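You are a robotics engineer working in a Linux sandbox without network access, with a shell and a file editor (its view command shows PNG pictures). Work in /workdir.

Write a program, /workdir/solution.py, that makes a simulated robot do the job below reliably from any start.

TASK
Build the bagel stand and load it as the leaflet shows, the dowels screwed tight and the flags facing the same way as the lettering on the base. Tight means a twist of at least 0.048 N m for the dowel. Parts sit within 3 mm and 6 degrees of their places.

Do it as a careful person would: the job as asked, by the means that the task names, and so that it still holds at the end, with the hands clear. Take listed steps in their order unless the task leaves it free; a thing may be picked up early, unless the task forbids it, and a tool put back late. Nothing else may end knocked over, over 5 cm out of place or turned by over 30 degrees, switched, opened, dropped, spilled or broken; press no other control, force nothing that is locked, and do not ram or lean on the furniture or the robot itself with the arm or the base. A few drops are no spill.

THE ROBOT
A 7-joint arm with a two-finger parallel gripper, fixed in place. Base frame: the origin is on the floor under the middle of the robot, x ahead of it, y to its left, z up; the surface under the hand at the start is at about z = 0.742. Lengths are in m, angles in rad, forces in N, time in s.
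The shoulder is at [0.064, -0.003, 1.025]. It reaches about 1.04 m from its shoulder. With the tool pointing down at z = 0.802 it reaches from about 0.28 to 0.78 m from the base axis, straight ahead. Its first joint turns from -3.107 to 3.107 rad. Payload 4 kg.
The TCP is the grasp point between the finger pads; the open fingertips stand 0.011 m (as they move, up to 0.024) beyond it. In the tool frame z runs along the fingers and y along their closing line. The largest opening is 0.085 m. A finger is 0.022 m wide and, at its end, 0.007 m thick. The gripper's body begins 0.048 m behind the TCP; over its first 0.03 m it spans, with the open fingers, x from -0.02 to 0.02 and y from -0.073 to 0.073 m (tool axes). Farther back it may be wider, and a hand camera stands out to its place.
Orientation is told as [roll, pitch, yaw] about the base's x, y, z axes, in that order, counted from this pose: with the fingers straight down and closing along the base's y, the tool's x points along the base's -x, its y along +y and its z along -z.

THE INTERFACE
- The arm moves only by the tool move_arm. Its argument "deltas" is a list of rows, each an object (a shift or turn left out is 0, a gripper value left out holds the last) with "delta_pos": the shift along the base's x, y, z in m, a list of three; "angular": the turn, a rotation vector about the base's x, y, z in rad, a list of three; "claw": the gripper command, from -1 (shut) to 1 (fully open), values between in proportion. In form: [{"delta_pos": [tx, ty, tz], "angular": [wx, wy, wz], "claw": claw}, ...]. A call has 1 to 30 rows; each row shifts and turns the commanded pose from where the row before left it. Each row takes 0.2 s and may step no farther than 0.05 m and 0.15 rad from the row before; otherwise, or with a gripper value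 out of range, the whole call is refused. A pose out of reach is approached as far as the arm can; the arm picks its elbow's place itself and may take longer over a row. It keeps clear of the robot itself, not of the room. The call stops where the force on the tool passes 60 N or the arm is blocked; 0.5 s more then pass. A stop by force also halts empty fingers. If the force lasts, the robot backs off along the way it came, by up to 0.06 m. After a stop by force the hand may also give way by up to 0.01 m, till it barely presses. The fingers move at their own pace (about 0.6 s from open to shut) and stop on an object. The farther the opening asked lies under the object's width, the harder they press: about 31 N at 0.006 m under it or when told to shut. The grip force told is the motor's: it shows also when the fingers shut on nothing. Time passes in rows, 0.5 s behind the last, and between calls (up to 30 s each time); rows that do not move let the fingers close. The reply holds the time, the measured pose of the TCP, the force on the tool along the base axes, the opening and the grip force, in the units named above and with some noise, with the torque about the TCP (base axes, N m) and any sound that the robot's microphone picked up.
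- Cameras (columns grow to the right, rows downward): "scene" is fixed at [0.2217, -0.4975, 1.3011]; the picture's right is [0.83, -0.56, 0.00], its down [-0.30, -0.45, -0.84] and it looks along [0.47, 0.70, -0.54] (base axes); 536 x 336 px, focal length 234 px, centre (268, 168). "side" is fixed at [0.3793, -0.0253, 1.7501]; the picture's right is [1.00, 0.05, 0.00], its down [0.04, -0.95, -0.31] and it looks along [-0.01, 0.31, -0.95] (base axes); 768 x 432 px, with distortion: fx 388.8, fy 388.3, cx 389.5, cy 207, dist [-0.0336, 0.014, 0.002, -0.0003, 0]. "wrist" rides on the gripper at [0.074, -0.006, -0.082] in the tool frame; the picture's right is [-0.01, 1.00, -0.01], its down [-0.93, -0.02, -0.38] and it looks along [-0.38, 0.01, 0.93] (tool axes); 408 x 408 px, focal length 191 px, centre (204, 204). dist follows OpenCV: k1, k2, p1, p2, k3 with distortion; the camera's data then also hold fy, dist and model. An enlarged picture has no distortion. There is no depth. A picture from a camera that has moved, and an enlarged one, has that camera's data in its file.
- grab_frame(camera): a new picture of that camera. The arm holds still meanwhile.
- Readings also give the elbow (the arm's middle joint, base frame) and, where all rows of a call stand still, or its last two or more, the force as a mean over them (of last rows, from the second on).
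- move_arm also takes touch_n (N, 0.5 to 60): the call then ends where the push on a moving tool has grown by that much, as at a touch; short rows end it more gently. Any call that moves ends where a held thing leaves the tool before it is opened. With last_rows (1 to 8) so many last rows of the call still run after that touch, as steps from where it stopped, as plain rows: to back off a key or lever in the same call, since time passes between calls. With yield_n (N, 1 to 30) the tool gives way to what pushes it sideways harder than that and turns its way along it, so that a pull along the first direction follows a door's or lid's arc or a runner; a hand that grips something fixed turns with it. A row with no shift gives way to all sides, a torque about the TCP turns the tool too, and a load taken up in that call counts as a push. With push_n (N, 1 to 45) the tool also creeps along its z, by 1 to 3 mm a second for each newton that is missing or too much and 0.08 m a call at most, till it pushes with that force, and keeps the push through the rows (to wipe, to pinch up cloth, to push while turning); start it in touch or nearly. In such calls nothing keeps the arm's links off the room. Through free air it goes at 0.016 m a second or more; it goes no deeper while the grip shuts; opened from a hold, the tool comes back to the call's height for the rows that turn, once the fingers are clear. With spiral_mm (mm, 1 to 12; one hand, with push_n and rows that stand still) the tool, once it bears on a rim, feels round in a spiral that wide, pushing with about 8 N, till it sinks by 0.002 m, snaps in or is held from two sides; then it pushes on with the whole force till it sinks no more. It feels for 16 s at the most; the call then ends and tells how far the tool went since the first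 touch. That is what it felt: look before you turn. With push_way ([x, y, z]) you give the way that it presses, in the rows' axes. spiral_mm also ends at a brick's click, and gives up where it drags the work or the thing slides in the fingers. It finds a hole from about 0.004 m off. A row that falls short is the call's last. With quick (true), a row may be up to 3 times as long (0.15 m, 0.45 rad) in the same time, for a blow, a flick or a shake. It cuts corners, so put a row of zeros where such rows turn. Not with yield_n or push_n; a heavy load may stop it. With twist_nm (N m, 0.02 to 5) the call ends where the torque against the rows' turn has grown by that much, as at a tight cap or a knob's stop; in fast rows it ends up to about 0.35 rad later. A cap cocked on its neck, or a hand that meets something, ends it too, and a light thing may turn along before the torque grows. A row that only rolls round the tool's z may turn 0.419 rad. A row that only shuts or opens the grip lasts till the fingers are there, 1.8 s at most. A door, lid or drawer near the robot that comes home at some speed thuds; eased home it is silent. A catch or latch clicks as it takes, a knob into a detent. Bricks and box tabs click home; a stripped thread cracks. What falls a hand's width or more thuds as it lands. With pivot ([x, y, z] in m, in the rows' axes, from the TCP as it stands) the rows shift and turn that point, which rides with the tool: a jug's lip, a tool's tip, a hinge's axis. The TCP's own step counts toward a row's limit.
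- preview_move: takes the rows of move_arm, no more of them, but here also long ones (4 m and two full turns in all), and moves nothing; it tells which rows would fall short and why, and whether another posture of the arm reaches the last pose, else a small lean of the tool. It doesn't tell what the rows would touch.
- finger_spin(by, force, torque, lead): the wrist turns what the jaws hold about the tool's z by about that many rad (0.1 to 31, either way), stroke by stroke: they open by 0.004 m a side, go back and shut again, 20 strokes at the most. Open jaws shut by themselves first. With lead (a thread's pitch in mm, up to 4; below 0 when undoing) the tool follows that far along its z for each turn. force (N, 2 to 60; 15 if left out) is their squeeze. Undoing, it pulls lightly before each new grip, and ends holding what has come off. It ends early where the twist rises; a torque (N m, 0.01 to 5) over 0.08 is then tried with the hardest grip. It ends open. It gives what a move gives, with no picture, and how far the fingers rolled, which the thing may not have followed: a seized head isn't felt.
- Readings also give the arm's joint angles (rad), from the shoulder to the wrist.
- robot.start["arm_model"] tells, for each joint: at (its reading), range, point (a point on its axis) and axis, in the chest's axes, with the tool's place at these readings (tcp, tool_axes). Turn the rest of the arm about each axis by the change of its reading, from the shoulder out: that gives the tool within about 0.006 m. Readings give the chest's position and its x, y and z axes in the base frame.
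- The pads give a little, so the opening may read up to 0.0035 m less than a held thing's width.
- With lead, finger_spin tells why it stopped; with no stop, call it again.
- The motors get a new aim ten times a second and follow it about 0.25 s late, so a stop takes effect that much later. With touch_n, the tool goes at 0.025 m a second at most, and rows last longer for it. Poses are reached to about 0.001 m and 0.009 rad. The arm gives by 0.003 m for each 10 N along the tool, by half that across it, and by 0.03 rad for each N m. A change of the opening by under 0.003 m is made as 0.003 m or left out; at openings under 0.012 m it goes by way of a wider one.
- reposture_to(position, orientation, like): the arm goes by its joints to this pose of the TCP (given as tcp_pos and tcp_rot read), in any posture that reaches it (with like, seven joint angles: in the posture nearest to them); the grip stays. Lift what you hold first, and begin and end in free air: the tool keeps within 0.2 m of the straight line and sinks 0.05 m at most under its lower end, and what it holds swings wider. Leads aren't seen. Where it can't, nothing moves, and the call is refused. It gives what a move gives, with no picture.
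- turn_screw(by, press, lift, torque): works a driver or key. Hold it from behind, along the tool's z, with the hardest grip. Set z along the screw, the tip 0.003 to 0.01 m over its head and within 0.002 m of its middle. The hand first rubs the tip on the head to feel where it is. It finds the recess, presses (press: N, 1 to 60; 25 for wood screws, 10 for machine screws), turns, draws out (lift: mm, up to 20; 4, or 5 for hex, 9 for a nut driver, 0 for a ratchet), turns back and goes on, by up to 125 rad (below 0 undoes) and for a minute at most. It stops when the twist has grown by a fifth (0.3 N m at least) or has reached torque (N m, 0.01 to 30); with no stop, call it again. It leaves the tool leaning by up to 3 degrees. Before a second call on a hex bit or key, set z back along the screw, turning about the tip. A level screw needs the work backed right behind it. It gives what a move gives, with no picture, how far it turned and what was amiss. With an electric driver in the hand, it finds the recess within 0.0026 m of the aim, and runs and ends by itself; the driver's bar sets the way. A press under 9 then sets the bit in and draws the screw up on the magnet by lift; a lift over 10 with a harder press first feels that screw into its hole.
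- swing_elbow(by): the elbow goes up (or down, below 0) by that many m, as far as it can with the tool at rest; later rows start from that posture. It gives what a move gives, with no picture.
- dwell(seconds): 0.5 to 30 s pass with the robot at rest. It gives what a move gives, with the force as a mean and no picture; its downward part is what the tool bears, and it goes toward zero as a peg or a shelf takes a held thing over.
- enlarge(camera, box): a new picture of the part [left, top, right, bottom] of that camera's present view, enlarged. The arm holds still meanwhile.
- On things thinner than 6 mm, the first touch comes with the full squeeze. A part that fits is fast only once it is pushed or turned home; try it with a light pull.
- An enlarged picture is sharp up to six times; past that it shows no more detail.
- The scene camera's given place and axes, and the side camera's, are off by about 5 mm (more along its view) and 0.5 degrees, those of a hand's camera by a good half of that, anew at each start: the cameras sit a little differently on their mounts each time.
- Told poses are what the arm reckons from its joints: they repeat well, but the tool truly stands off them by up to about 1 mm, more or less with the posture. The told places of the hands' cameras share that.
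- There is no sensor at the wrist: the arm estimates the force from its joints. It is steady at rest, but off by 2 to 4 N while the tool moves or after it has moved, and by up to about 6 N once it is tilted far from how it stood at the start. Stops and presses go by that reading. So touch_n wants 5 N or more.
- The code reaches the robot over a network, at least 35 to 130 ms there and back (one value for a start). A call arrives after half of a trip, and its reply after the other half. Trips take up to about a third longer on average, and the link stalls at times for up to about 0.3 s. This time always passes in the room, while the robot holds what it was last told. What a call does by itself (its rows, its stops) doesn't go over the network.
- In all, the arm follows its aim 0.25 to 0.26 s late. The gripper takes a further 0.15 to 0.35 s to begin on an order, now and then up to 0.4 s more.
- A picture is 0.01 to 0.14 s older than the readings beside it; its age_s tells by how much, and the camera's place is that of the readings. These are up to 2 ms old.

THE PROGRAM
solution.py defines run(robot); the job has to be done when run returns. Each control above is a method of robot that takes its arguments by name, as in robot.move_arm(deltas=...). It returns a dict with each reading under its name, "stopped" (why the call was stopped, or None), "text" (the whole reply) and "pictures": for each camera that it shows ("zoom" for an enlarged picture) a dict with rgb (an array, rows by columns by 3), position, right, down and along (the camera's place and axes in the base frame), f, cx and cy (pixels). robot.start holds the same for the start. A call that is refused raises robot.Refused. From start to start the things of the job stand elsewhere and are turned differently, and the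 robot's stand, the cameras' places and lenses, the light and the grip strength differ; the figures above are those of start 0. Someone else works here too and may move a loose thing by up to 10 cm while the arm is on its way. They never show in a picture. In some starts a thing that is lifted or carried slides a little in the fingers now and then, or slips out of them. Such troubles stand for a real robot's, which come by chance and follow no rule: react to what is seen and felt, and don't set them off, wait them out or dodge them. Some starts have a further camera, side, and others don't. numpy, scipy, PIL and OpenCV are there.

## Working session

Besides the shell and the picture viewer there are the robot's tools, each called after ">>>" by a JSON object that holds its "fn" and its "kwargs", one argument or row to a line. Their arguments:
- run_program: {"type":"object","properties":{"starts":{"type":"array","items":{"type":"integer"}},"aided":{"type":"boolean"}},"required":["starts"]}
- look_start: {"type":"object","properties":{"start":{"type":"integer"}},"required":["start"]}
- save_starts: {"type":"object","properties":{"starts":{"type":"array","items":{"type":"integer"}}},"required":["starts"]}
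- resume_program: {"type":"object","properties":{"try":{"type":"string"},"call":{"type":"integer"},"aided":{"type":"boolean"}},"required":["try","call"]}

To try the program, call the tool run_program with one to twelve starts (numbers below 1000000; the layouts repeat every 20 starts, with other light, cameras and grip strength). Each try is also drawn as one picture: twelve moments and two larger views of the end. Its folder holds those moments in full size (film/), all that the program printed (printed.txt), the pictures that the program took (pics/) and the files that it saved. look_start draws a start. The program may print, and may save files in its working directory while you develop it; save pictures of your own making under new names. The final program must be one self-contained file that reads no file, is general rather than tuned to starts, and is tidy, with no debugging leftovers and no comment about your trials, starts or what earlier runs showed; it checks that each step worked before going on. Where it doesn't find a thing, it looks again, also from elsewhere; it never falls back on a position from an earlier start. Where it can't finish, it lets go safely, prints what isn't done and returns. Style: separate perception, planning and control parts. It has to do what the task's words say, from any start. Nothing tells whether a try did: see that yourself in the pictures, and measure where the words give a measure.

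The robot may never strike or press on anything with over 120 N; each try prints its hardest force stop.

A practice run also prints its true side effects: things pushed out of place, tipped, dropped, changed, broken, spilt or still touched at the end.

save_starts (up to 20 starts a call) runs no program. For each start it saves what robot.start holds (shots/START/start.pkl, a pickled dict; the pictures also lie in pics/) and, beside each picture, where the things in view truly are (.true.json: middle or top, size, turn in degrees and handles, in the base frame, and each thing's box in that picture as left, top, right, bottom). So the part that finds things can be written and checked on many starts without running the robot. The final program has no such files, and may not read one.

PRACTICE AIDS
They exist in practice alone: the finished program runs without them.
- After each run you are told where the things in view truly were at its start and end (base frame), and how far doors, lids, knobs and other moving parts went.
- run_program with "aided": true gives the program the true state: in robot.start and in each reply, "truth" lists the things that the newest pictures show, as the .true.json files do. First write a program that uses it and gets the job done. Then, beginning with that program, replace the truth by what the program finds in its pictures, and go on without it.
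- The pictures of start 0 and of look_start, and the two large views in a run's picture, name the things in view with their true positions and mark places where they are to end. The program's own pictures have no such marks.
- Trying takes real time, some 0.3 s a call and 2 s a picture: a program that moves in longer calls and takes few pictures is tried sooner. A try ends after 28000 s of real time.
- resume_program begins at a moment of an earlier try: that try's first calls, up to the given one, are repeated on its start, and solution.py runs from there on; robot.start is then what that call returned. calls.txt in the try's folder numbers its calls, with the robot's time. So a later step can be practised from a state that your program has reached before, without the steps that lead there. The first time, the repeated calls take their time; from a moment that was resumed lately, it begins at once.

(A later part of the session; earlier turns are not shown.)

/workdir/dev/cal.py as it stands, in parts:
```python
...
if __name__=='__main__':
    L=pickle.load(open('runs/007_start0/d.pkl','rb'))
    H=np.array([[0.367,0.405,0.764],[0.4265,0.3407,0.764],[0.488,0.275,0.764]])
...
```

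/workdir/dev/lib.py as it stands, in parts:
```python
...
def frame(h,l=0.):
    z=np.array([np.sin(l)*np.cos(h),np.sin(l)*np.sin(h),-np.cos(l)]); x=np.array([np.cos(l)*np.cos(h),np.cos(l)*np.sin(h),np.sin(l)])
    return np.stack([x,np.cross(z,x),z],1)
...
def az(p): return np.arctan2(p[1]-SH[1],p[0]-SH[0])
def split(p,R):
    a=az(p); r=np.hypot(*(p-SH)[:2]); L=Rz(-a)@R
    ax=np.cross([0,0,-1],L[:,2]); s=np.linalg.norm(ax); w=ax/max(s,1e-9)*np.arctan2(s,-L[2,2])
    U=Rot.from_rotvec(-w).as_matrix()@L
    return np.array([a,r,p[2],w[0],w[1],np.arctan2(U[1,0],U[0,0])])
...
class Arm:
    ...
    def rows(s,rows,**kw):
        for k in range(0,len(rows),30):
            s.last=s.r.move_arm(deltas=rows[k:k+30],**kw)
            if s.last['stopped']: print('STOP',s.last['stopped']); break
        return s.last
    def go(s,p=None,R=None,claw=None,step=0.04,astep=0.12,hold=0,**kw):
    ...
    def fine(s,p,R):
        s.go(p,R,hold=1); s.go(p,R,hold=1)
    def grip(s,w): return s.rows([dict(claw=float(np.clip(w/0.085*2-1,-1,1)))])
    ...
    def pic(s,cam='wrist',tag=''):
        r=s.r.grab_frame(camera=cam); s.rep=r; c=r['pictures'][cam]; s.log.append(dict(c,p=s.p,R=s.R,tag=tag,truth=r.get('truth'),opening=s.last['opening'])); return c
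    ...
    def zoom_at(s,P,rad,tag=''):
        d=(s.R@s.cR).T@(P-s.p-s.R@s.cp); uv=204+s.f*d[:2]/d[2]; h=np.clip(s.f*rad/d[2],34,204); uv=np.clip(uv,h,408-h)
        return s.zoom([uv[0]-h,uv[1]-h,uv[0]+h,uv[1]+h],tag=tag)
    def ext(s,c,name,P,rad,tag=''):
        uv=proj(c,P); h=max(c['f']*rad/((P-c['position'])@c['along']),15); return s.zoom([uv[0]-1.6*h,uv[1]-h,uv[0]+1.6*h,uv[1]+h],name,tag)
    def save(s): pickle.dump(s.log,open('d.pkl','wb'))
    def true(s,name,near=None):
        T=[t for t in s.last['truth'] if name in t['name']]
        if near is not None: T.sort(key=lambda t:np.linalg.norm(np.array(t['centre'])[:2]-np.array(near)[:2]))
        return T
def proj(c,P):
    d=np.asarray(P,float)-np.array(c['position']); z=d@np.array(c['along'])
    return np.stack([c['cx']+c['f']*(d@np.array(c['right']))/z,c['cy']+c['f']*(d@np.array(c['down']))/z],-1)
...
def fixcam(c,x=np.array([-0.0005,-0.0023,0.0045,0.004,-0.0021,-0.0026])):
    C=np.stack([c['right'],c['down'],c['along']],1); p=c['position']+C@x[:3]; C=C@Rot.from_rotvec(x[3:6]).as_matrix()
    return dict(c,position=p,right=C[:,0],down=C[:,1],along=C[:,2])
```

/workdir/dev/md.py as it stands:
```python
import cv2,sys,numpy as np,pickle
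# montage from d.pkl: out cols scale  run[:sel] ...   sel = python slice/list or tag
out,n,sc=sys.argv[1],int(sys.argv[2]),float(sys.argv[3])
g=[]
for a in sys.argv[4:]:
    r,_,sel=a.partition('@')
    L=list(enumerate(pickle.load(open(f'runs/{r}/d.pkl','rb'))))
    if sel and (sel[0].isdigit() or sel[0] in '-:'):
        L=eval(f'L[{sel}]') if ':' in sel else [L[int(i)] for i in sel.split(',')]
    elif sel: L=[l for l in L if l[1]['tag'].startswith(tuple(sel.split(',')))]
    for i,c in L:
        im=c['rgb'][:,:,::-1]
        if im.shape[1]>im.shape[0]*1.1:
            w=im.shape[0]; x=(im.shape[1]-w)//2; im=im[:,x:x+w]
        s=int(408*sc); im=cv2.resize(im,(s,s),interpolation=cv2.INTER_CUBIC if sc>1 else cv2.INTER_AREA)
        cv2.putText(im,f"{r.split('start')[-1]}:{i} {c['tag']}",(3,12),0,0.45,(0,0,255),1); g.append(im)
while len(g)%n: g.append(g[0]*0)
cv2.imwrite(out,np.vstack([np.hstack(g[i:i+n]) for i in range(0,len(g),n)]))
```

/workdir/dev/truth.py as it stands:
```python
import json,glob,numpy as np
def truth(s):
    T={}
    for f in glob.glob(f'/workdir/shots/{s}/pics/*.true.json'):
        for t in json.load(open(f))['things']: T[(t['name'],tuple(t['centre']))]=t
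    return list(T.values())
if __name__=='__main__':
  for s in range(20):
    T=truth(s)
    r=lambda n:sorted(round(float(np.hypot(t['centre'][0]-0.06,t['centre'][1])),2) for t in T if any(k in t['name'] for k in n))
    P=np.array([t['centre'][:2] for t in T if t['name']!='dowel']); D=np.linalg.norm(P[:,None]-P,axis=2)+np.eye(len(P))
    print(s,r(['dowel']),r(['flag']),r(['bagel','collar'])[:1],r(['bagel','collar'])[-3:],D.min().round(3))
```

```bash
cd /workdir; cat > dev/e7.py <<'E'
def run(robot):
    a=Arm(robot)
    H=np.array([0.4276,0.3463,0.7704]); A=az(H); sc=a.pic('scene')
    def tr(tag):
        t=a.true('dowel',H)[0]; print(tag,a.last['clock'],round(np.degrees(a.last['tcp_rot'][2]),1),a.last['tcp_pos'],a.last['joint angles'][6],t['centre'],t['yaw'],t['foot_top_z'],a.last['stopped'],a.last['text'].split('\n')[12:])
    a.go(R=frame(A)); tr('free'); a.ext(sc,'scene',H,0.1)
    for k in range(6):
        a.last=robot.finger_spin(by=2*np.pi,force=15,torque=0.07,lead=1.0); tr('spun'); a.ext(sc,'scene',H,0.1)
    a.save()
E
cat dev/lib.py dev/e7.py > solution.py
```

```text
(no output)
```

>>> {"fn": "resume_program", "kwargs": {
  "try": "010_start0",
  "call": 53,
  "aided": true
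}}

```text
start 0: the program ran to its end; ended at 224 s after 16 calls; force stops 0; side effects: the hand isn't clear of bs dowel1; picture: runs/012_start0/film.png
truly, at the start (base frame, m): collar middle [0.605, 0.145, 0.749], turned -135.0 degrees; plain mini bagel middle [0.533, 0.177, 0.753], turned -122.0 degrees; plain mini bagel middle [0.153, 0.496, 0.753], turned -55.0 degrees; plain mini bagel middle [0.197, 0.382, 0.753], turned -48.0 degrees; plain flag middle [0.762, 0.368, 0.767], turned 106.0 degrees; collar middle [0.249, 0.573, 0.749], turned 88.0 degrees; cocoa mini bagel middle [0.623, 0.296, 0.753], turned -145.0 degrees; cocoa mini bagel middle [0.537, 0.389, 0.753], turned -132.0 degrees; cocoa flag middle [0.689, 0.263, 0.767], turned 153.0 degrees; collar middle [0.308, 0.53, 0.749], turned 143.0 degrees; green tea mini bagel middle [0.558, -0.048, 0.753], turned -145.0 degrees; green tea mini bagel middle [0.442, 0.088, 0.753], turned -69.0 degrees; green tea mini bagel middle [0.424, 0.183, 0.753], turned 81.0 degrees; green tea flag middle [0.8, 0.405, 0.767], turned 131.0 degrees; dowel middle [0.373, 0.585, 0.818], turned -112.0 degrees; dowel middle [0.423, 0.565, 0.818], turned -112.0 degrees
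truly, at the end (base frame, m): collar middle [0.605, 0.145, 0.749], turned -135.0 degrees; plain mini bagel middle [0.533, 0.177, 0.753], turned -122.0 degrees; plain mini bagel middle [0.153, 0.496, 0.753], turned -55.0 degrees; plain mini bagel middle [0.197, 0.382, 0.753], turned -48.0 degrees; plain flag middle [0.762, 0.368, 0.767], turned 106.0 degrees; collar middle [0.249, 0.573, 0.749], turned 88.0 degrees; cocoa mini bagel middle [0.623, 0.296, 0.753], turned -145.0 degrees; cocoa mini bagel middle [0.537, 0.389, 0.753], turned -132.0 degrees; cocoa flag middle [0.689, 0.263, 0.767], turned 153.0 degrees; collar middle [0.308, 0.53, 0.749], turned 143.0 degrees; green tea mini bagel middle [0.558, -0.048, 0.753], turned -145.0 degrees; green tea mini bagel middle [0.442, 0.088, 0.753], turned -69.0 degrees; green tea mini bagel middle [0.424, 0.183, 0.753], turned 81.0 degrees; green tea flag middle [0.8, 0.405, 0.767], turned 131.0 degrees; dowel middle [0.373, 0.585, 0.818], turned -112.0 degrees; dowel middle [0.427, 0.347, 0.83], turned 90.0 degrees
free 129.7 -8.2 [0.4277, 0.3465, 0.8925] -3.056 [0.427, 0.346, 0.83] -37.0 [0.76, 0.901] None ['chest axes: [[1.0, 0.0, 0.0], [0.0, 1.0, 0.0], [0.0, 0.0, 1.0]]']
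spun 167.0 172.9 [0.4273, 0.3464, 0.8919] -0.562 [0.427, 0.347, 0.83] 91.0 [0.759, 0.9] the twist at the wrist rose to the torque asked for ['fingers rolled: 3.927', 'strokes: 4', 'stopped: the twist at the wrist rose to the torque asked for']
spun 178.4 166.3 [0.4275, 0.3463, 0.8919] -0.665 [0.427, 0.347, 0.83] 91.0 [0.759, 0.9] the twist at the wrist rose to the torque asked for ['fingers rolled: 0.035', 'strokes: 2', 'stopped: the twist at the wrist rose to the torque asked for']
spun 189.7 159.0 [0.4276, 0.3463, 0.8919] -0.78 [0.427, 0.347, 0.83] 91.0 [0.759, 0.9] the twist at the wrist rose to the torque asked for ['fingers rolled: 0.035', 'strokes: 2', 'stopped: the twist at the wrist rose to the torque asked for']
spun 201.5 151.4 [0.4278, 0.3461, 0.8918] -0.901 [0.427, 0.347, 0.83] 91.0 [0.759, 0.9] the twist at the wrist rose to the torque asked for ['fingers rolled: 0.035', 'strokes: 2', 'stopped: the twist at the wrist rose to the torque asked for']
spun 212.9 144.8 [0.4276, 0.3462, 0.8917] -1.004 [0.427, 0.347, 0.83] 91.0 [0.759, 0.9] the twist at the wrist rose to the torque asked for ['fingers rolled: 0.035', 'strokes: 2', 'stopped: the twist at the wrist rose to the torque asked for']
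spun 224.3 137.9 [0.4276, 0.3461, 0.8917] -1.11 [0.427, 0.347, 0.83] 90.0 [0.759, 0.9] the twist at the wrist rose to the torque asked for ['fingers rolled: 0.035', 'strokes: 2', 'stopped: the twist at the wrist rose to the torque asked for']
```

```bash
cd /workdir; tail -1 runs/012_start0/calls.txt; cat > dev/e8.py <<'E'
def ext(w): return 0.011+0.92*(np.sqrt(0.0571**2-(w/2-0.0049)**2)-0.043)
def run(robot):
    a=Arm(robot)
    H=np.array([0.4276,0.3463,0.7704]); A=az(H); sc=a.pic('scene'); Z=0.742
    a.grip(0.085); a.go(a.p+[0,0,0.08]); a.go(R=frame(A))
    level=H[2]
    for name,xy,w,h,lean in (('collar',[0.605,0.145],0.052,0.0153,0.6),('bagel',[0.533,0.177],0.055,0.022,0.6)):
        def tr(tag):
            t=a.true(name,a.p)[0]; l=a.last; print(tag,l['tcp_pos'],l['force'],l['opening'],l['finger_force'],t['centre'],t['tilt'],t['size'],l.get('sound',''),np.round(l['joint angles'],1))
        C=np.array(xy+[Z+h/2]); hd=az(C); R=frame(hd,lean)
        corner=np.array([C[0]-0.006*np.cos(hd),C[1]-0.006*np.sin(hd),Z+0.002]); p=corner-R@[-0.011,0,ext(w)]
        a.go([p[0],p[1],0.97],R); a.go(p+[0,0,0.05],R,hold=1); a.pic(tag='hover'); a.zoom_at(C,0.045); a.grip(0.07); a.fine(p,R); tr('at')
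        for k in np.arange(0.062,0.048,-0.003):
            a.grip(k); tr('grip %.3f'%k)
            if a.last['finger_force']>2: break
        a.ext(sc,'scene',C+[0,0,0.03],0.08)
        a.go(p+[0,0,0.19],R,hold=1); tr('lift')
        g=R.T@(C-p); R=frame(A,lean); top=H+[0,0,0.130]
        a.fine(top+[0,0,0.025]-R@g,R); a.pic(tag='over'); a.zoom_at(top+[0,0,0.025],0.045); tr('over')
        a.go(top-[0,0,0.02]-R@g,R,touch_n=6); tr('on'); a.zoom_at(top-[0,0,0.02],0.045)
        a.go(np.array([H[0],H[1],level+h/2+0.003])-R@g,R,touch_n=6); tr('down'); a.pic(); a.ext(sc,'scene',H+[0,0,0.07],0.12)
        a.grip(0.066); tr('open'); a.go(a.p-R[:,2]*0.04); a.go(a.p+[0,0,0.14]); a.grip(0.085); level+=h
    a.save()
E
cat dev/lib.py dev/e8.py > solution.py
```

```text
69 224.3 s enlarge
```

>>> {"fn": "resume_program", "kwargs": {
  "try": "012_start0",
  "call": 58,
  "aided": true
}}

```text
start 0: the program ran to its end; ended at 236 s after 59 calls; force stops 0; side effects: none; picture: runs/013_start0/film.png
truly, at the start (base frame, m): collar middle [0.605, 0.145, 0.749], turned -135.0 degrees; plain mini bagel middle [0.533, 0.177, 0.753], turned -122.0 degrees; plain mini bagel middle [0.153, 0.496, 0.753], turned -55.0 degrees; plain mini bagel middle [0.197, 0.382, 0.753], turned -48.0 degrees; plain flag middle [0.762, 0.368, 0.767], turned 106.0 degrees; collar middle [0.249, 0.573, 0.749], turned 88.0 degrees; cocoa mini bagel middle [0.623, 0.296, 0.753], turned -145.0 degrees; cocoa mini bagel middle [0.537, 0.389, 0.753], turned -132.0 degrees; cocoa flag middle [0.689, 0.263, 0.767], turned 153.0 degrees; collar middle [0.308, 0.53, 0.749], turned 143.0 degrees; green tea mini bagel middle [0.558, -0.048, 0.753], turned -145.0 degrees;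 green tea mini bagel middle [0.442, 0.088, 0.753], turned -69.0 degrees; green tea mini bagel middle [0.424, 0.183, 0.753], turned 81.0 degrees; green tea flag middle [0.8, 0.405, 0.767], turned 131.0 degrees; dowel middle [0.373, 0.585, 0.818], turned -112.0 degrees; dowel middle [0.423, 0.565, 0.818], turned -112.0 degrees
truly, at the end (base frame, m): collar middle [0.427, 0.347, 0.778], turned -106.0 degrees; plain mini bagel middle [0.428, 0.347, 0.797], turned -100.0 degrees; plain mini bagel middle [0.153, 0.496, 0.753], turned -55.0 degrees; plain mini bagel middle [0.197, 0.382, 0.753], turned -48.0 degrees; plain flag middle [0.762, 0.368, 0.767], turned 106.0 degrees; collar middle [0.249, 0.573, 0.749], turned 88.0 degrees; cocoa mini bagel middle [0.623, 0.296, 0.753], turned -145.0 degrees; cocoa mini bagel middle [0.537, 0.389, 0.753], turned -132.0 degrees; cocoa flag middle [0.689, 0.263, 0.767], turned 153.0 degrees; collar middle [0.308, 0.53, 0.749], turned 143.0 degrees; green tea mini bagel middle [0.558, -0.048, 0.753], turned -145.0 degrees; green tea mini bagel middle [0.442, 0.088, 0.753], turned -69.0 degrees; green tea mini bagel middle [0.424, 0.183, 0.753], turned 81.0 degrees; green tea flag middle [0.8, 0.405, 0.767], turned 131.0 degrees; dowel middle [0.373, 0.585, 0.818], turned -112.0 degrees; dowel middle [0.427, 0.347, 0.83], turned 91.0 degrees
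52, 0.052, 0.015]  [ 0.   0.8 -0.3  2.1 -0.5 -0.4  0.6]
grip 0.050 [0.5964, 0.1429, 0.7668] [-0.9, 1.3, 1.0] 0.0519 17.7 [0.605, 0.145, 0.749] 0 [0.052, 0.052, 0.015]  [ 0.   0.8 -0.3  2.1 -0.5 -0.4  0.6]
lift [0.5968, 0.1425, 0.9573] [-1.1, 0.9, -0.5] 0.0519 17.4 [0.605, 0.145, 0.94] 0 [0.052, 0.052, 0.015]  [ 0.6  0.4  0.4  2.  -0.5  0.3  0.5]
over [0.4225, 0.3402, 0.9431] [-0.7, 0.0, -1.1] 0.0519 17.4 [0.429, 0.346, 0.926] 0 [0.052, 0.052, 0.015]  [ 0.9  0.3  0.2  2.1 -0.4  0.2  0.4]
on [0.4215, 0.3406, 0.8968] [-0.5, 1.6, 0.7] 0.0519 17.5 [0.428, 0.346, 0.879] 1 [0.052, 0.052, 0.015]  [ 0.7  0.4 -0.   2.2 -0.5 -0.   0.5]
down [0.4215, 0.3409, 0.7996] [-1.7, 1.2, 0.0] 0.0519 18.1 [0.428, 0.347, 0.782] 0 [0.052, 0.052, 0.015]  [ 0.5  0.7 -0.3  2.3 -0.4 -0.4  0.5]
open [0.4215, 0.3409, 0.7996] [-1.6, 1.2, 0.4] 0.066 0.0 [0.427, 0.347, 0.778] 0 [0.052, 0.052, 0.015]  [ 0.5  0.7 -0.3  2.3 -0.4 -0.4  0.5]
at [0.5252, 0.174, 0.7662] [-0.5, 1.5, -0.4] 0.07 0.0 [0.533, 0.177, 0.753] 0 [0.057, 0.054, 0.022]  [ 0.1  0.8 -0.4  2.3 -0.4 -0.5  0.5]
grip 0.062 [0.5253, 0.1741, 0.7664] [-0.5, 0.5, 0.3] 0.062 0.0 [0.533, 0.177, 0.753] 0 [0.057, 0.054, 0.022]  [ 0.1  0.8 -0.4  2.3 -0.4 -0.5  0.5]
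grip 0.059 [0.5253, 0.1741, 0.7664] [-0.4, 0.4, 0.3] 0.0592 0.2 [0.533, 0.177, 0.753] 0 [0.057, 0.054, 0.022]  [ 0.1  0.8 -0.4  2.3 -0.4 -0.5  0.5]
grip 0.056 [0.5253, 0.1741, 0.7664] [-0.4, 0.5, 0.3] 0.0561 0.0 [0.533, 0.177, 0.753] 0 [0.057, 0.054, 0.022]  [ 0.1  0.8 -0.4  2.3 -0.4 -0.5  0.5]
grip 0.053 [0.5252, 0.1741, 0.7665] [-0.6, 0.5, 0.4] 0.0537 0.5 [0.533, 0.177, 0.753] 0 [0.057, 0.054, 0.022]  [ 0.1  0.8 -0.4  2.3 -0.4 -0.5  0.5]
grip 0.050 [0.5252, 0.1741, 0.7667] [0.3, 1.1, -0.4] 0.0519 7.2 [0.533, 0.177, 0.753] 0 [0.057, 0.054, 0.022]  [ 0.1  0.8 -0.4  2.3 -0.4 -0.5  0.5]
lift [0.5262, 0.1737, 0.9566] [-1.0, 0.9, 0.0] 0.0519 6.9 [0.534, 0.177, 0.943] 0 [0.057, 0.054, 0.022]  [ 0.7  0.2  0.4  2.1 -0.5  0.2  0.5]
over [0.4216, 0.3406, 0.9387] [-0.9, 1.0, 0.4] 0.0519 6.7 [0.428, 0.346, 0.925] 1 [0.057, 0.054, 0.022]  [ 0.9  0.3  0.2  2.2 -0.5  0.1  0.5]
on [0.4215, 0.3404, 0.8942] [-0.6, 0.2, 0.4] 0.0519 7.3 [0.428, 0.347, 0.88] 1 [0.057, 0.054, 0.022]  [ 0.7  0.4 -0.1  2.2 -0.5 -0.   0.5]
down [0.4219, 0.3409, 0.8124] [-0.5, 0.7, 0.4] 0.0519 7.2 [0.428, 0.347, 0.798] 1 [0.057, 0.054, 0.022]  [ 0.6  0.6 -0.3  2.3 -0.4 -0.4  0.4]
open [0.422, 0.3409, 0.8126] [-0.2, 0.7, 0.5] 0.0664 0.0 [0.428, 0.347, 0.797] 0 [0.057, 0.054, 0.022]  [ 0.6  0.6 -0.3  2.3 -0.4 -0.4  0.4]
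```

```bash
cd /workdir; python3 dev/md.py v/a.png 5 0.8 013_start0@2,3,4,5,6,7,8,9,11,12,13,14,15,16,17
```

```text
(no output)
```

View /workdir/v/a.png

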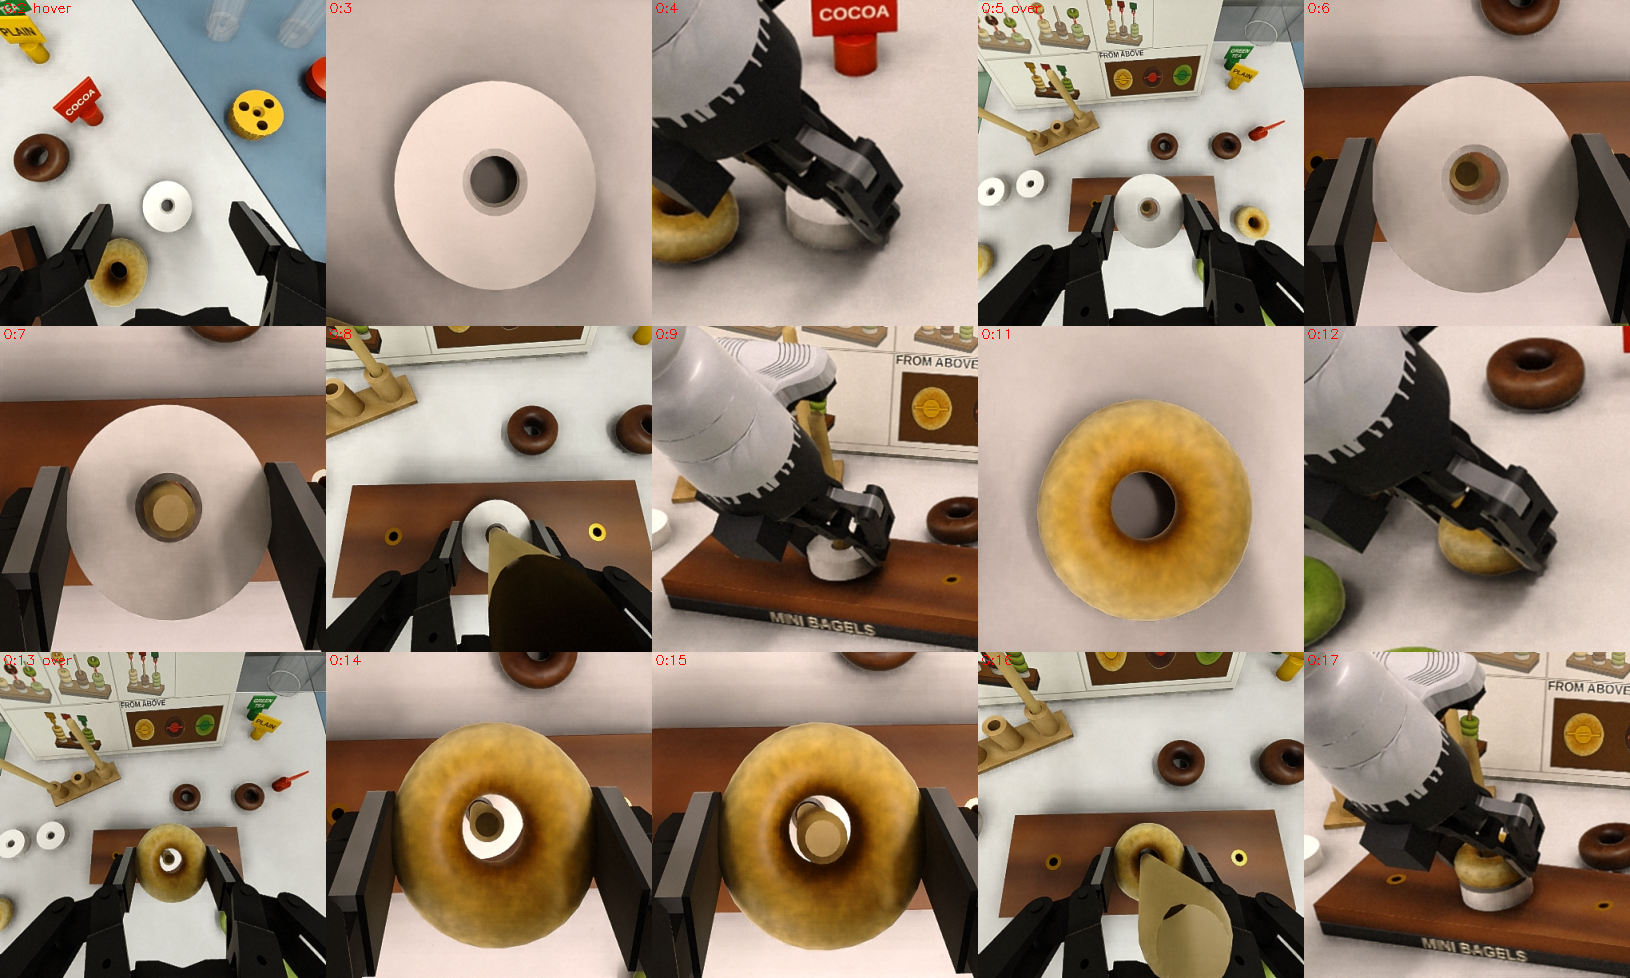

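```bash
cd /workdir; tail -1 runs/013_start0/calls.txt; cat > dev/e9.py <<'E'
def ext(w): return 0.011+0.92*(np.sqrt(0.0571**2-(w/2-0.0049)**2)-0.043)
def run(robot):
    a=Arm(robot)
    H=np.array([0.4276,0.3463,0.7704]); A=az(H); sc=a.pic('scene'); Z=0.742; top=H+[0,0,0.130]
    def tr(tag):
        t=a.true(name,a.p)[0]; l=a.last; print(tag,l['tcp_pos'][2],l['force'],l['opening'],l['finger_force'],t['centre'],t['tilt'],t['yaw'],[v for k,v in l.items() if 'sound' in k or 'hear' in k])
    name='cocoa mini'
    C=np.array([0.537,0.389,0.753]); R=frame(A); p=np.array([C[0],C[1],Z+0.002+ext(0.052)])
    a.go([p[0],p[1],0.97],R); a.grip(0.07); a.fine(p,R)
    for k in (0.057,0.056,0.055,0.054,0.053,0.052,0.051):
        a.grip(0.063); a.grip(k); tr('g%.3f'%k); a.last=robot.dwell(seconds=0.5); print('     ',a.last['opening'],a.last['finger_force'])
        if a.last['finger_force']>2.5: break
    a.go(p+[0,0,0.19],R,hold=1); tr('lift'); g=C-p
    a.fine(top+[0,0,0.025]-g,R); a.zoom_at(top+[0,0,0.025],0.045); tr('over')
    a.go(top-[0,0,0.025]-g,R,touch_n=6); tr('on'); a.grip(0.07); tr('drop'); a.go(a.p+[0,0,0.1]); tr('up')
    name='cocoa flag'
    C=np.array([0.689,0.263,0.767]); R=frame(np.radians(153-180)); p=np.array([C[0],C[1],Z+0.028+0.024])
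    a.go([p[0],p[1],0.97],R); a.grip(0.03); a.fine(p,R); a.zoom_at(C,0.05); a.grip(0); tr('grip'); a.go(p+[0,0,0.18],R,hold=1); tr('lift')
    R=frame(np.arctan2(-0.1262,0.119)); a.fine(top+[0,0,0.052+0.004],R); tr('over'); a.zoom_at(top+[0,0,0.03],0.05)
    for k in range(8):
        r=a.rows([dict(delta_pos=[0,0,-0.004])]+[{}]*3,touch_n=8); tr('down')
        if r['stopped']: break
    for k in range(3):
        r=a.rows([dict(delta_pos=[0,0,-0.002])]+[{}]*3); tr('push')
    a.rows([dict(delta_pos=[0,0,0.004])]+[{}]*3); tr('back')
    a.ext(sc,'scene',top,0.08)
    a.grip(0.03); tr('open'); a.go(a.p+[0,0,0.08])
    P=np.array([0.38,-0.1,1.2]); v=P-sc['position']; hd=np.arctan2(v[1],v[0])
    for h,w in ((hd-np.pi/2,0.052),(hd,0.052),(hd,0.012),(hd,0.07)):
        a.go(P,frame(h),hold=2); a.grip(w); a.ext(sc,'scene',P+[0,0,0.04],0.12,'hand')
    a.save()
E
cat dev/lib.py dev/e9.py > solution.py
```

```text
117 236.4 s move_arm
```

>>> {"fn": "resume_program", "kwargs": {
  "try": "013_start0",
  "call": 117,
  "aided": true
}}

```text
start 0: the program crashed; ended at 311 s after 59 calls; force stops 0; side effects: none; picture: runs/014_start0/film.png
truly, at the start (base frame, m): collar middle [0.605, 0.145, 0.749], turned -135.0 degrees; plain mini bagel middle [0.533, 0.177, 0.753], turned -122.0 degrees; plain mini bagel middle [0.153, 0.496, 0.753], turned -55.0 degrees; plain mini bagel middle [0.197, 0.382, 0.753], turned -48.0 degrees; plain flag middle [0.762, 0.368, 0.767], turned 106.0 degrees; collar middle [0.249, 0.573, 0.749], turned 88.0 degrees; cocoa mini bagel middle [0.623, 0.296, 0.753], turned -145.0 degrees; cocoa mini bagel middle [0.537, 0.389, 0.753], turned -132.0 degrees; cocoa flag middle [0.689, 0.263, 0.767], turned 153.0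 degrees; collar middle [0.308, 0.53, 0.749], turned 143.0 degrees; green tea mini bagel middle [0.558, -0.048, 0.753], turned -145.0 degrees; green tea mini bagel middle [0.442, 0.088, 0.753], turned -69.0 degrees; green tea mini bagel middle [0.424, 0.183, 0.753], turned 81.0 degrees; green tea flag middle [0.8, 0.405, 0.767], turned 131.0 degrees; dowel middle [0.373, 0.585, 0.818], turned -112.0 degrees; dowel middle [0.423, 0.565, 0.818], turned -112.0 degrees
truly, at the end (base frame, m): collar middle [0.428, 0.346, 0.778], turned -105.0 degrees; plain mini bagel middle [0.428, 0.345, 0.797], turned -100.0 degrees; plain mini bagel middle [0.153, 0.496, 0.753], turned -55.0 degrees; plain mini bagel middle [0.197, 0.382, 0.753], turned -48.0 degrees; plain flag middle [0.762, 0.368, 0.767], turned 106.0 degrees; collar middle [0.249, 0.573, 0.749], turned 88.0 degrees; cocoa mini bagel middle [0.623, 0.296, 0.753], turned -145.0 degrees; cocoa mini bagel middle [0.429, 0.345, 0.819], turned -132.0 degrees; cocoa flag middle [0.428, 0.347, 0.908], turned 133.0 degrees; collar middle [0.308, 0.53, 0.749], turned 143.0 degrees; green tea mini bagel middle [0.558, -0.048, 0.753], turned -145.0 degrees; green tea mini bagel middle [0.442, 0.088, 0.753], turned -69.0 degrees; green tea mini bagel middle [0.424, 0.183, 0.753], turned 81.0 degrees; green tea flag middle [0.8, 0.405, 0.767], turned 131.0 degrees; dowel middle [0.373, 0.585, 0.818], turned -112.0 degrees; dowel middle [0.427, 0.347, 0.83], turned 91.0 degrees
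.9867 [-0.7, 0.6, -0.2] 0.07 0.0 [0.429, 0.345, 0.819] 0 -132.0 []
grip 0.7951 [-0.7, 0.3, 0.8] 0.0035 27.0 [0.689, 0.263, 0.767] 0 153.0 []
lift 0.9741 [-1.6, -0.9, 0.8] 0.0035 26.9 [0.689, 0.262, 0.946] 0 153.0 []
over 0.9567 [-0.1, -0.9, 0.3] 0.0035 26.6 [0.427, 0.347, 0.928] 0 133.0 []
down 0.9524 [-1.1, -0.4, 0.1] 0.0035 26.7 [0.427, 0.346, 0.924] 0 133.0 []
down 0.9484 [-0.9, -0.8, 0.4] 0.0035 27.3 [0.427, 0.346, 0.92] 0 133.0 []
down 0.9444 [-0.1, -0.3, -0.4] 0.0035 27.2 [0.427, 0.346, 0.916] 0 133.0 []
down 0.9411 [0.4, -0.3, 0.3] 0.0035 26.5 [0.427, 0.346, 0.912] 0 133.0 []
down 0.9369 [0.5, 0.6, 1.4] 0.0035 26.9 [0.428, 0.347, 0.908] 0 133.0 []
down 0.9366 [-1.1, -0.8, 7.9] 0.0035 26.8 [0.428, 0.347, 0.908] 0 133.0 []
down 0.9366 [-1.4, -0.5, 14.6] 0.0035 26.6 [0.428, 0.347, 0.908] 0 133.0 []
down 0.9366 [-2.8, -1.4, 21.4] 0.0035 26.4 [0.428, 0.347, 0.908] 0 133.0 []
push 0.9366 [-3.5, -2.0, 24.9] 0.0035 26.7 [0.428, 0.347, 0.908] 0 133.0 []
push 0.9366 [-4.5, -2.7, 28.2] 0.0035 26.5 [0.428, 0.347, 0.908] 0 133.0 []
push 0.9366 [-5.3, -3.1, 31.8] 0.004 27.7 [0.428, 0.347, 0.908] 0 133.0 []
back 0.9366 [-3.8, -2.2, 24.8] 0.0035 26.6 [0.428, 0.347, 0.908] 0 133.0 []
open 0.9362 [-1.4, 0.7, 0.7] 0.0299 0.2 [0.428, 0.347, 0.908] 0 133.0 []
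Traceback (most recent call last):
  File "solution.py", line 106, in run
    a.go(P,frame(h),hold=2); a.grip(w); a.ext(sc,'scene',P+[0,0,0.04],0.12,'hand')
                                        ~~~~~^^^^^^^^^^^^^^^^^^^^^^^^^^^^^^^^^^^^^
  File "solution.py", line 61, in ext
    uv=proj(c,P); h=max(c['f']*rad/((P-c['position'])@c['along']),15); return s.zoom([uv[0]-1.6*h,uv[1]-h,uv[0]+1.6*h,uv[1]+h],name,tag)
                                                                              ~~~~~~^^^^^^^^^^^^^^^^^^^^^^^^^^^^^^^^^^^^^^^^^^^^^^^^^^^^
  File "solution.py", line 56, in zoom
    r=s.r.enlarge(camera=cam,box=[int(b) for b in box]); s.rep=r; c=r['pictures']['zoom']; s.log.append(dict(c,p=s.p,R=s.R,tag=tag,truth=r.get('truth'),opening=s.last['opening'])); return c
Refused: -11 is not a number from 0 to 336
```

```bash
cd /workdir; head -19 runs/014_start0/printed.txt | cut -c1-110; cat > dev/e9.py <<'E'
def run(robot):
    a=Arm(robot); sc=robot.start['pictures']['scene']
    P=np.array([0.50,-0.05,1.08]); v=P-sc['position']; hd=np.arctan2(v[1],v[0])
    for h,w in ((hd-np.pi/2,0.052),(hd,0.052),(hd,0.012),(hd,0.07)):
        a.go(P,frame(h),hold=2); a.grip(w); a.ext(sc,'scene',P+[0,0,0.08],0.125,'hand')
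    a.save()
E
cat dev/lib.py dev/e9.py > solution.py
```

```text
g0.057 0.7646 [-0.8, 1.1, -0.6] 0.0572 0.0 [0.537, 0.389, 0.753] 0 -132.0 []
      0.0572 0.2
g0.056 0.7646 [-0.9, 1.1, -0.6] 0.0563 0.0 [0.537, 0.389, 0.753] 0 -132.0 []
      0.0563 0.1
g0.055 0.7646 [-0.9, 1.1, -0.5] 0.0552 0.0 [0.537, 0.389, 0.753] 0 -132.0 []
      0.0552 0.0
g0.054 0.7647 [-0.9, 1.2, -0.3] 0.0548 1.0 [0.537, 0.389, 0.753] 0 -132.0 []
      0.0548 0.4
STOP stopped in row 1: the held thing left the tool; the commanded pose is now the measured one
g0.053 0.7645 [-0.1, 0.8, 0.1] 0.0548 1.8 [0.537, 0.389, 0.753] 0 -132.0 []
      0.0537 1.8
g0.052 0.7649 [-0.2, 0.6, 0.6] 0.0528 4.7 [0.537, 0.39, 0.753] 0 -132.0 []
      0.0528 4.2
lift 0.9528 [0.0, -0.9, -0.5] 0.0528 5.1 [0.537, 0.39, 0.941] 0 -132.0 []
over 0.9367 [-0.6, 1.0, 0.4] 0.0528 4.6 [0.428, 0.347, 0.925] 0 -132.0 []
on 0.8866 [0.4, 0.7, 0.1] 0.0528 4.1 [0.428, 0.347, 0.874] 0 -132.0 []
drop 0.8866 [0.2, 0.8, 0.2] 0.0704 0.0 [0.429, 0.345, 0.819] 0 -132.0 []
up 0.9867 [-0.7, 0.6, -0.2] 0.07 0.0 [0.429, 0.345, 0.819] 0 -132.0 []
grip 0.7951 [-0.7, 0.3, 0.8] 0.0035 27.0 [0.689, 0.263, 0.767] 0 153.0 []
```

>>> {"fn": "run_program", "kwargs": {
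  "starts": [0],
  "aided": true
}}

```text
start 0: the program ran to its end; ended at 21 s after 13 calls; force stops 0; side effects: none; picture: runs/015_start0/film.png
truly, at the start (base frame, m): collar middle [0.605, 0.145, 0.749], turned -135.0 degrees; plain mini bagel middle [0.533, 0.177, 0.753], turned -122.0 degrees; plain mini bagel middle [0.153, 0.496, 0.753], turned -55.0 degrees; plain mini bagel middle [0.197, 0.382, 0.753], turned -48.0 degrees; plain flag middle [0.762, 0.368, 0.767], turned 106.0 degrees; collar middle [0.249, 0.573, 0.749], turned 88.0 degrees; cocoa mini bagel middle [0.623, 0.296, 0.753], turned -145.0 degrees; cocoa mini bagel middle [0.537, 0.389, 0.753], turned -132.0 degrees; cocoa flag middle [0.689, 0.263, 0.767], turned 153.0 degrees; collar middle [0.308, 0.53, 0.749], turned 143.0 degrees; green tea mini bagel middle [0.558, -0.048, 0.753], turned -145.0 degrees; green tea mini bagel middle [0.442, 0.088, 0.753], turned -69.0 degrees; green tea mini bagel middle [0.424, 0.183, 0.753], turned 81.0 degrees; green tea flag middle [0.8, 0.405, 0.767], turned 131.0 degrees; dowel middle [0.373, 0.585, 0.818], turned -112.0 degrees; dowel middle [0.423, 0.565, 0.818], turned -112.0 degrees
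truly, at the end (base frame, m): collar middle [0.605, 0.145, 0.749], turned -135.0 degrees; plain mini bagel middle [0.533, 0.177, 0.753], turned -122.0 degrees; plain mini bagel middle [0.153, 0.496, 0.753], turned -55.0 degrees; plain mini bagel middle [0.197, 0.382, 0.753], turned -48.0 degrees; plain flag middle [0.762, 0.368, 0.767], turned 106.0 degrees; collar middle [0.249, 0.573, 0.749], turned 88.0 degrees; cocoa mini bagel middle [0.623, 0.296, 0.753], turned -145.0 degrees; cocoa mini bagel middle [0.537, 0.389, 0.753], turned -132.0 degrees; cocoa flag middle [0.689, 0.263, 0.767], turned 153.0 degrees; collar middle [0.308, 0.53, 0.749], turned 143.0 degrees; green tea mini bagel middle [0.558, -0.048, 0.753], turned -145.0 degrees; green tea mini bagel middle [0.442, 0.088, 0.753], turned -69.0 degrees; green tea mini bagel middle [0.424, 0.183, 0.753], turned 81.0 degrees; green tea flag middle [0.8, 0.405, 0.767], turned 131.0 degrees; dowel middle [0.373, 0.585, 0.818], turned -112.0 degrees; dowel middle [0.423, 0.565, 0.818], turned -112.0 degrees
```

```bash
cd /workdir; cat > /tmp/a.py <<'E'
import sys; sys.path.insert(0,'dev')
from lib import *
L=pickle.load(open('runs/015_start0/d.pkl','rb')); out=[]
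for i,c in enumerate(L):
    s=0.00055
    u,w=np.meshgrid(np.arange(-0.1,0.125 if i==0 else 0.1,s),np.arange(-0.22,0.05,s))
    P=c['p']+u[...,None]*c['R'][:,0 if i==0 else 1]+w[...,None]*c['R'][:,2]
    uv=proj(c,P).astype(np.float32); im=cv2.remap(c['rgb'][...,::-1],uv[...,0],uv[...,1],cv2.INTER_CUBIC)
    im=(255*(im/255.)**0.5).astype(np.uint8)
    for k in range(-10,13,2):
        x=int((k*0.01+0.1)/s); im[::4,x:x+1]=(0,0,255); cv2.putText(im,str(k),(x-8,10),0,0.35,(255,0,0))
    for k in range(-22,5,2):
        y=int((k*0.01+0.22)/s); im[y:y+1,::4]=(0,0,255); cv2.putText(im,str(k),(0,y+4),0,0.35,(255,0,0))
    out.append(im)
cv2.imwrite('v/a.png',np.hstack(out))
E
python3 /tmp/a.py
```

```text
(no output)
```

View /workdir/v/a.png

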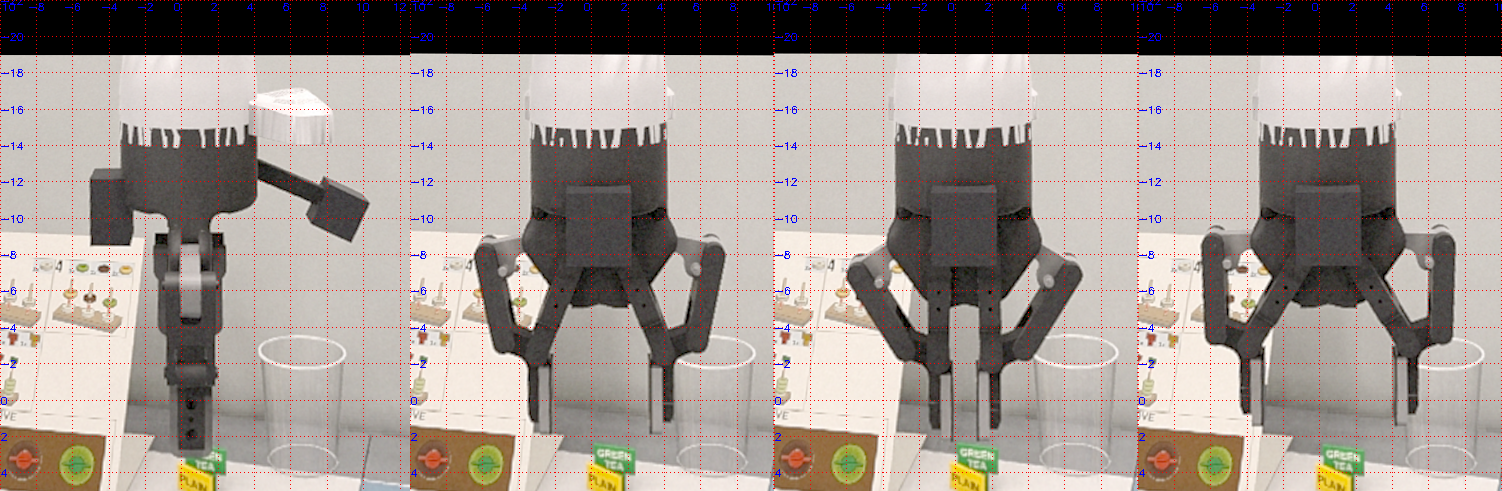

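>>> {"fn": "save_starts", "kwargs": {
  "starts": [20,21,22,23,24,25,26,27,28,29,30,31,32,33,34,35,36,37,38,39]
}}

```text
shots/20: start.pkl, pics/000_scene.true.json, pics/000_wrist.true.json, pics/000_side.true.json
shots/21: start.pkl, pics/000_scene.true.json, pics/000_wrist.true.json, pics/000_side.true.json
shots/22: start.pkl, pics/000_scene.true.json, pics/000_wrist.true.json, pics/000_side.true.json
shots/23: start.pkl, pics/000_scene.true.json, pics/000_wrist.true.json, pics/000_side.true.json
shots/24: start.pkl, pics/000_scene.true.json, pics/000_wrist.true.json, pics/000_side.true.json
shots/25: start.pkl, pics/000_scene.true.json, pics/000_wrist.true.json, pics/000_side.true.json
shots/26: start.pkl, pics/000_scene.true.json, pics/000_wrist.true.json, pics/000_side.true.json
shots/27: start.pkl, pics/000_scene.true.json, pics/000_wrist.true.json, pics/000_side.true.json
shots/28: start.pkl, pics/000_scene.true.json, pics/000_wrist.true.json, pics/000_side.true.json
shots/29: start.pkl, pics/000_scene.true.json, pics/000_wrist.true.json, pics/000_side.true.json
shots/30: start.pkl, pics/000_scene.true.json, pics/000_wrist.true.json, pics/000_side.true.json
shots/31: start.pkl, pics/000_scene.true.json, pics/000_wrist.true.json, pics/000_side.true.json
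shots/32: start.pkl, pics/000_scene.true.json, pics/000_wrist.true.json, pics/000_side.true.json
shots/33: start.pkl, pics/000_scene.true.json, pics/000_wrist.true.json, pics/000_side.true.json
shots/34: start.pkl, pics/000_scene.true.json, pics/000_wrist.true.json, pics/000_side.true.json
shots/35: start.pkl, pics/000_scene.true.json, pics/000_wrist.true.json, pics/000_side.true.json
shots/36: start.pkl, pics/000_scene.true.json, pics/000_wrist.true.json, pics/000_side.true.json
shots/37: start.pkl, pics/000_scene.true.json, pics/000_wrist.true.json, pics/000_side.true.json
shots/38: start.pkl, pics/000_scene.true.json, pics/000_wrist.true.json, pics/000_side.true.json
shots/39: start.pkl, pics/000_scene.true.json, pics/000_wrist.true.json, pics/000_side.true.json
```

```bash
cd /workdir
cat > dev/col.py <<'E'
import sys; sys.path.insert(0,'dev')
from lib import *
from truth import truth
S={}
for s in range(40):
    d=pickle.load(open(f'shots/{s}/start.pkl','rb'))
    if s>=20: 
        A={t['name']:t for t in truth(s)}; B={t['name']:t for t in truth(s-20)}
        print(s,list(d['pictures'])[2:],A['plain flag']['centre'],B['plain flag']['centre'],A['dowel']['size'][2],B['dowel']['size'][2],end=' | ' if s%2==0 else '\n')
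    for cam in ('wrist','side'):
        if cam not in d['pictures']: continue
        c=d['pictures'][cam]; im=c['rgb'].astype(np.float32)
        px=im.reshape(-1,3); px=px[px.max(1)<250]; g=px.min(1); w=np.median(px[g>np.percentile(g,85)],0)
        hsv=cv2.cvtColor(im/w,cv2.COLOR_RGB2HSV)
        for t in json.load(open(f'shots/{s}/pics/000_{cam}.true.json'))['things']:
            if 'box' not in t or t['name']=='collar': continue
            l,u,r,b=t['box']; h=hsv[u:b,l:r].reshape(-1,3); h=h[(h[:,1]>0.3)&(h[:,2]>0.08)]
            if len(h)<60: continue
            h[:,0]=(h[:,0]+90)%360-90
            S.setdefault(t['name'],[]).append(np.r_[np.median(h,0),np.percentile(h[:,0],[15,85])])
np.set_printoptions(suppress=True,precision=2,linewidth=200)
for k,v in S.items(): print(k,len(v),*np.percentile(v,[0,3,50,97,100],axis=0).T[:3])
E
python3 dev/col.py
```

```text
20 ['side'] [0.762, 0.368, 0.767] [0.762, 0.368, 0.767] 0.141 0.141 | 21 ['side'] [0.561, 0.473, 0.758] [0.561, 0.473, 0.758] 0.138 0.138
22 ['side'] [0.467, 0.482, 0.771] [0.467, 0.482, 0.771] 0.14 0.14 | 23 ['side'] [0.545, 0.596, 0.756] [0.545, 0.596, 0.756] 0.138 0.138
24 ['side'] [0.502, 0.312, 0.765] [0.502, 0.312, 0.765] 0.14 0.14 | 25 ['side'] [0.741, 0.229, 0.774] [0.741, 0.229, 0.774] 0.139 0.139
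26 ['side'] [0.498, 0.51, 0.764] [0.498, 0.51, 0.764] 0.151 0.151 | 27 ['side'] [0.497, 0.496, 0.761] [0.497, 0.496, 0.761] 0.138 0.138
28 ['side'] [0.697, 0.336, 0.77] [0.697, 0.336, 0.77] 0.144 0.144 | 29 ['side'] [0.87, 0.28, 0.766] [0.87, 0.28, 0.766] 0.137 0.137
30 ['side'] [0.818, 0.279, 0.76] [0.819, 0.279, 0.76] 0.152 0.152 | 31 ['side'] [0.493, 0.423, 0.763] [0.493, 0.423, 0.763] 0.138 0.138
32 ['side'] [0.708, 0.339, 0.772] [0.708, 0.339, 0.772] 0.146 0.146 | 33 ['side'] [0.743, 0.346, 0.768] [0.743, 0.345, 0.768] 0.136 0.136
34 ['side'] [0.529, 0.174, 0.773] [0.529, 0.174, 0.773] 0.136 0.136 | 35 ['side'] [0.711, 0.444, 0.757] [0.711, 0.444, 0.757] 0.141 0.141
36 ['side'] [0.663, 0.374, 0.764] [0.663, 0.374, 0.764] 0.14 0.14 | 37 ['side'] [0.828, 0.356, 0.773] [0.828, 0.356, 0.773] 0.141 0.141
38 ['side'] [0.349, 0.265, 0.756] [0.349, 0.265, 0.756] 0.146 0.146 | 39 ['side'] [0.583, 0.415, 0.758] [0.583, 0.415, 0.758] 0.144 0.144
plain mini bagel 222 [31.19 33.18 39.57 47.49 57.03] [0.39 0.43 0.55 0.65 0.71] [0.63 0.77 0.97 1.2  1.31]
plain flag 76 [35.74 37.24 42.25 48.02 48.57] [0.51 0.58 0.72 0.87 0.9 ] [0.49 0.54 0.74 1.03 1.11]
cocoa mini bagel 144 [ 1.08  2.7  15.9  24.8  27.41] [0.41 0.43 0.55 0.73 0.81] [0.19 0.24 0.32 0.47 0.55]
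cocoa flag 77 [-7.06 -5.77  5.82 13.05 13.98] [0.47 0.55 0.69 0.85 0.91] [0.34 0.38 0.59 0.77 0.88]
green tea mini bagel 212 [59.65 64.14 73.39 78.84 79.84] [0.4  0.45 0.57 0.7  0.73] [0.46 0.57 0.7  0.9  1.03]
green tea flag 65 [ 78.81 104.13 119.13 140.62 148.85] [0.35 0.4  0.49 0.61 0.67] [0.25 0.29 0.4  0.58 0.61]
dowel 118 [25.1  26.95 33.76 40.53 44.28] [0.38 0.4  0.46 0.56 0.59] [0.52 0.55 0.71 0.99 1.23]
```

```bash
cd /workdir; cat > /tmp/a.py <<'E'
import sys; sys.path.insert(0,'dev')
from lib import *
def plane(c,o,ex,ey,w,h,s,g):
    u,v=np.meshgrid(np.arange(-w,w,s),np.arange(h,-h,-s))
    P=np.array(o)+u[...,None]*np.array(ex)+v[...,None]*np.array(ey)
    uv=(proj(c,P)-0.5).astype(np.float32); im=cv2.remap(np.ascontiguousarray(c['rgb'][...,::-1]),uv[...,0],uv[...,1],cv2.INTER_CUBIC)
    for k in np.arange(-30,31):
        x=int(round((k*g+w)/s)); y=int(round((h-k*g)/s))
        if 0<=x<im.shape[1]: im[::5,x]=(255,0,0); cv2.putText(im,str(round(k*g*1000)),(x-8,10),0,0.3,(0,0,255))
        if 0<=y<im.shape[0]: im[y,::5]=(255,0,0); cv2.putText(im,str(round(k*g*1000)),(0,y+3),0,0.3,(0,0,255))
    return im
L7=pickle.load(open('runs/007_start0/d.pkl','rb')); L8=pickle.load(open('runs/008_start0/d.pkl','rb')); L13=pickle.load(open('runs/013_start0/d.pkl','rb'))
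ex=np.array([0.119,-0.1262,0]); ex/=np.linalg.norm(ex); ey=np.cross([0,0,1],ex)
A=plane(fixcam(L7[8]),[0.4276,0.3463,0.770],ex,ey,0.16,0.06,0.0004,0.02)
rx=np.array([0.927,-0.375,0]); ry=np.cross([0,0,1],rx)
B=plane(fixcam(L8[2]),[0.423,0.565,0.747],rx,ry,0.16,0.06,0.0004,0.02)
C=plane(fixcam(L13[3]),[0.605,0.145,0.7573],[1,0,0],[0,1,0],0.032,0.032,0.00016,0.005)
D=plane(fixcam(L13[11]),[0.533,0.177,0.753],[np.cos(-2.13),np.sin(-2.13),0],[-np.sin(-2.13),np.cos(-2.13),0],0.032,0.032,0.00016,0.005)
c=json.load(open('runs/005_start2/pics/032_zoom.json')); c['rgb']=cv2.imread('runs/005_start2/pics/032_zoom.png')[...,::-1]
y=np.radians(157); E=plane(c,[0.467,0.482,0.771],[np.cos(y),np.sin(y),0],[0,0,1],0.048,0.048,0.00024,0.01)
c=fixcam(L8[3]); F=plane(c,[0.423,0.565,0.889],c['right']*[1,1,0],np.cross([0,0,1],c['right']),0.016,0.016,0.00008,0.002)
cv2.imwrite('v/a.png',np.vstack([np.hstack([A,B])[:,:1600],np.hstack([x[:400,:400] for x in (C,D,E,F)])]))
E
python3 /tmp/a.py
```

```text
(no output)
```

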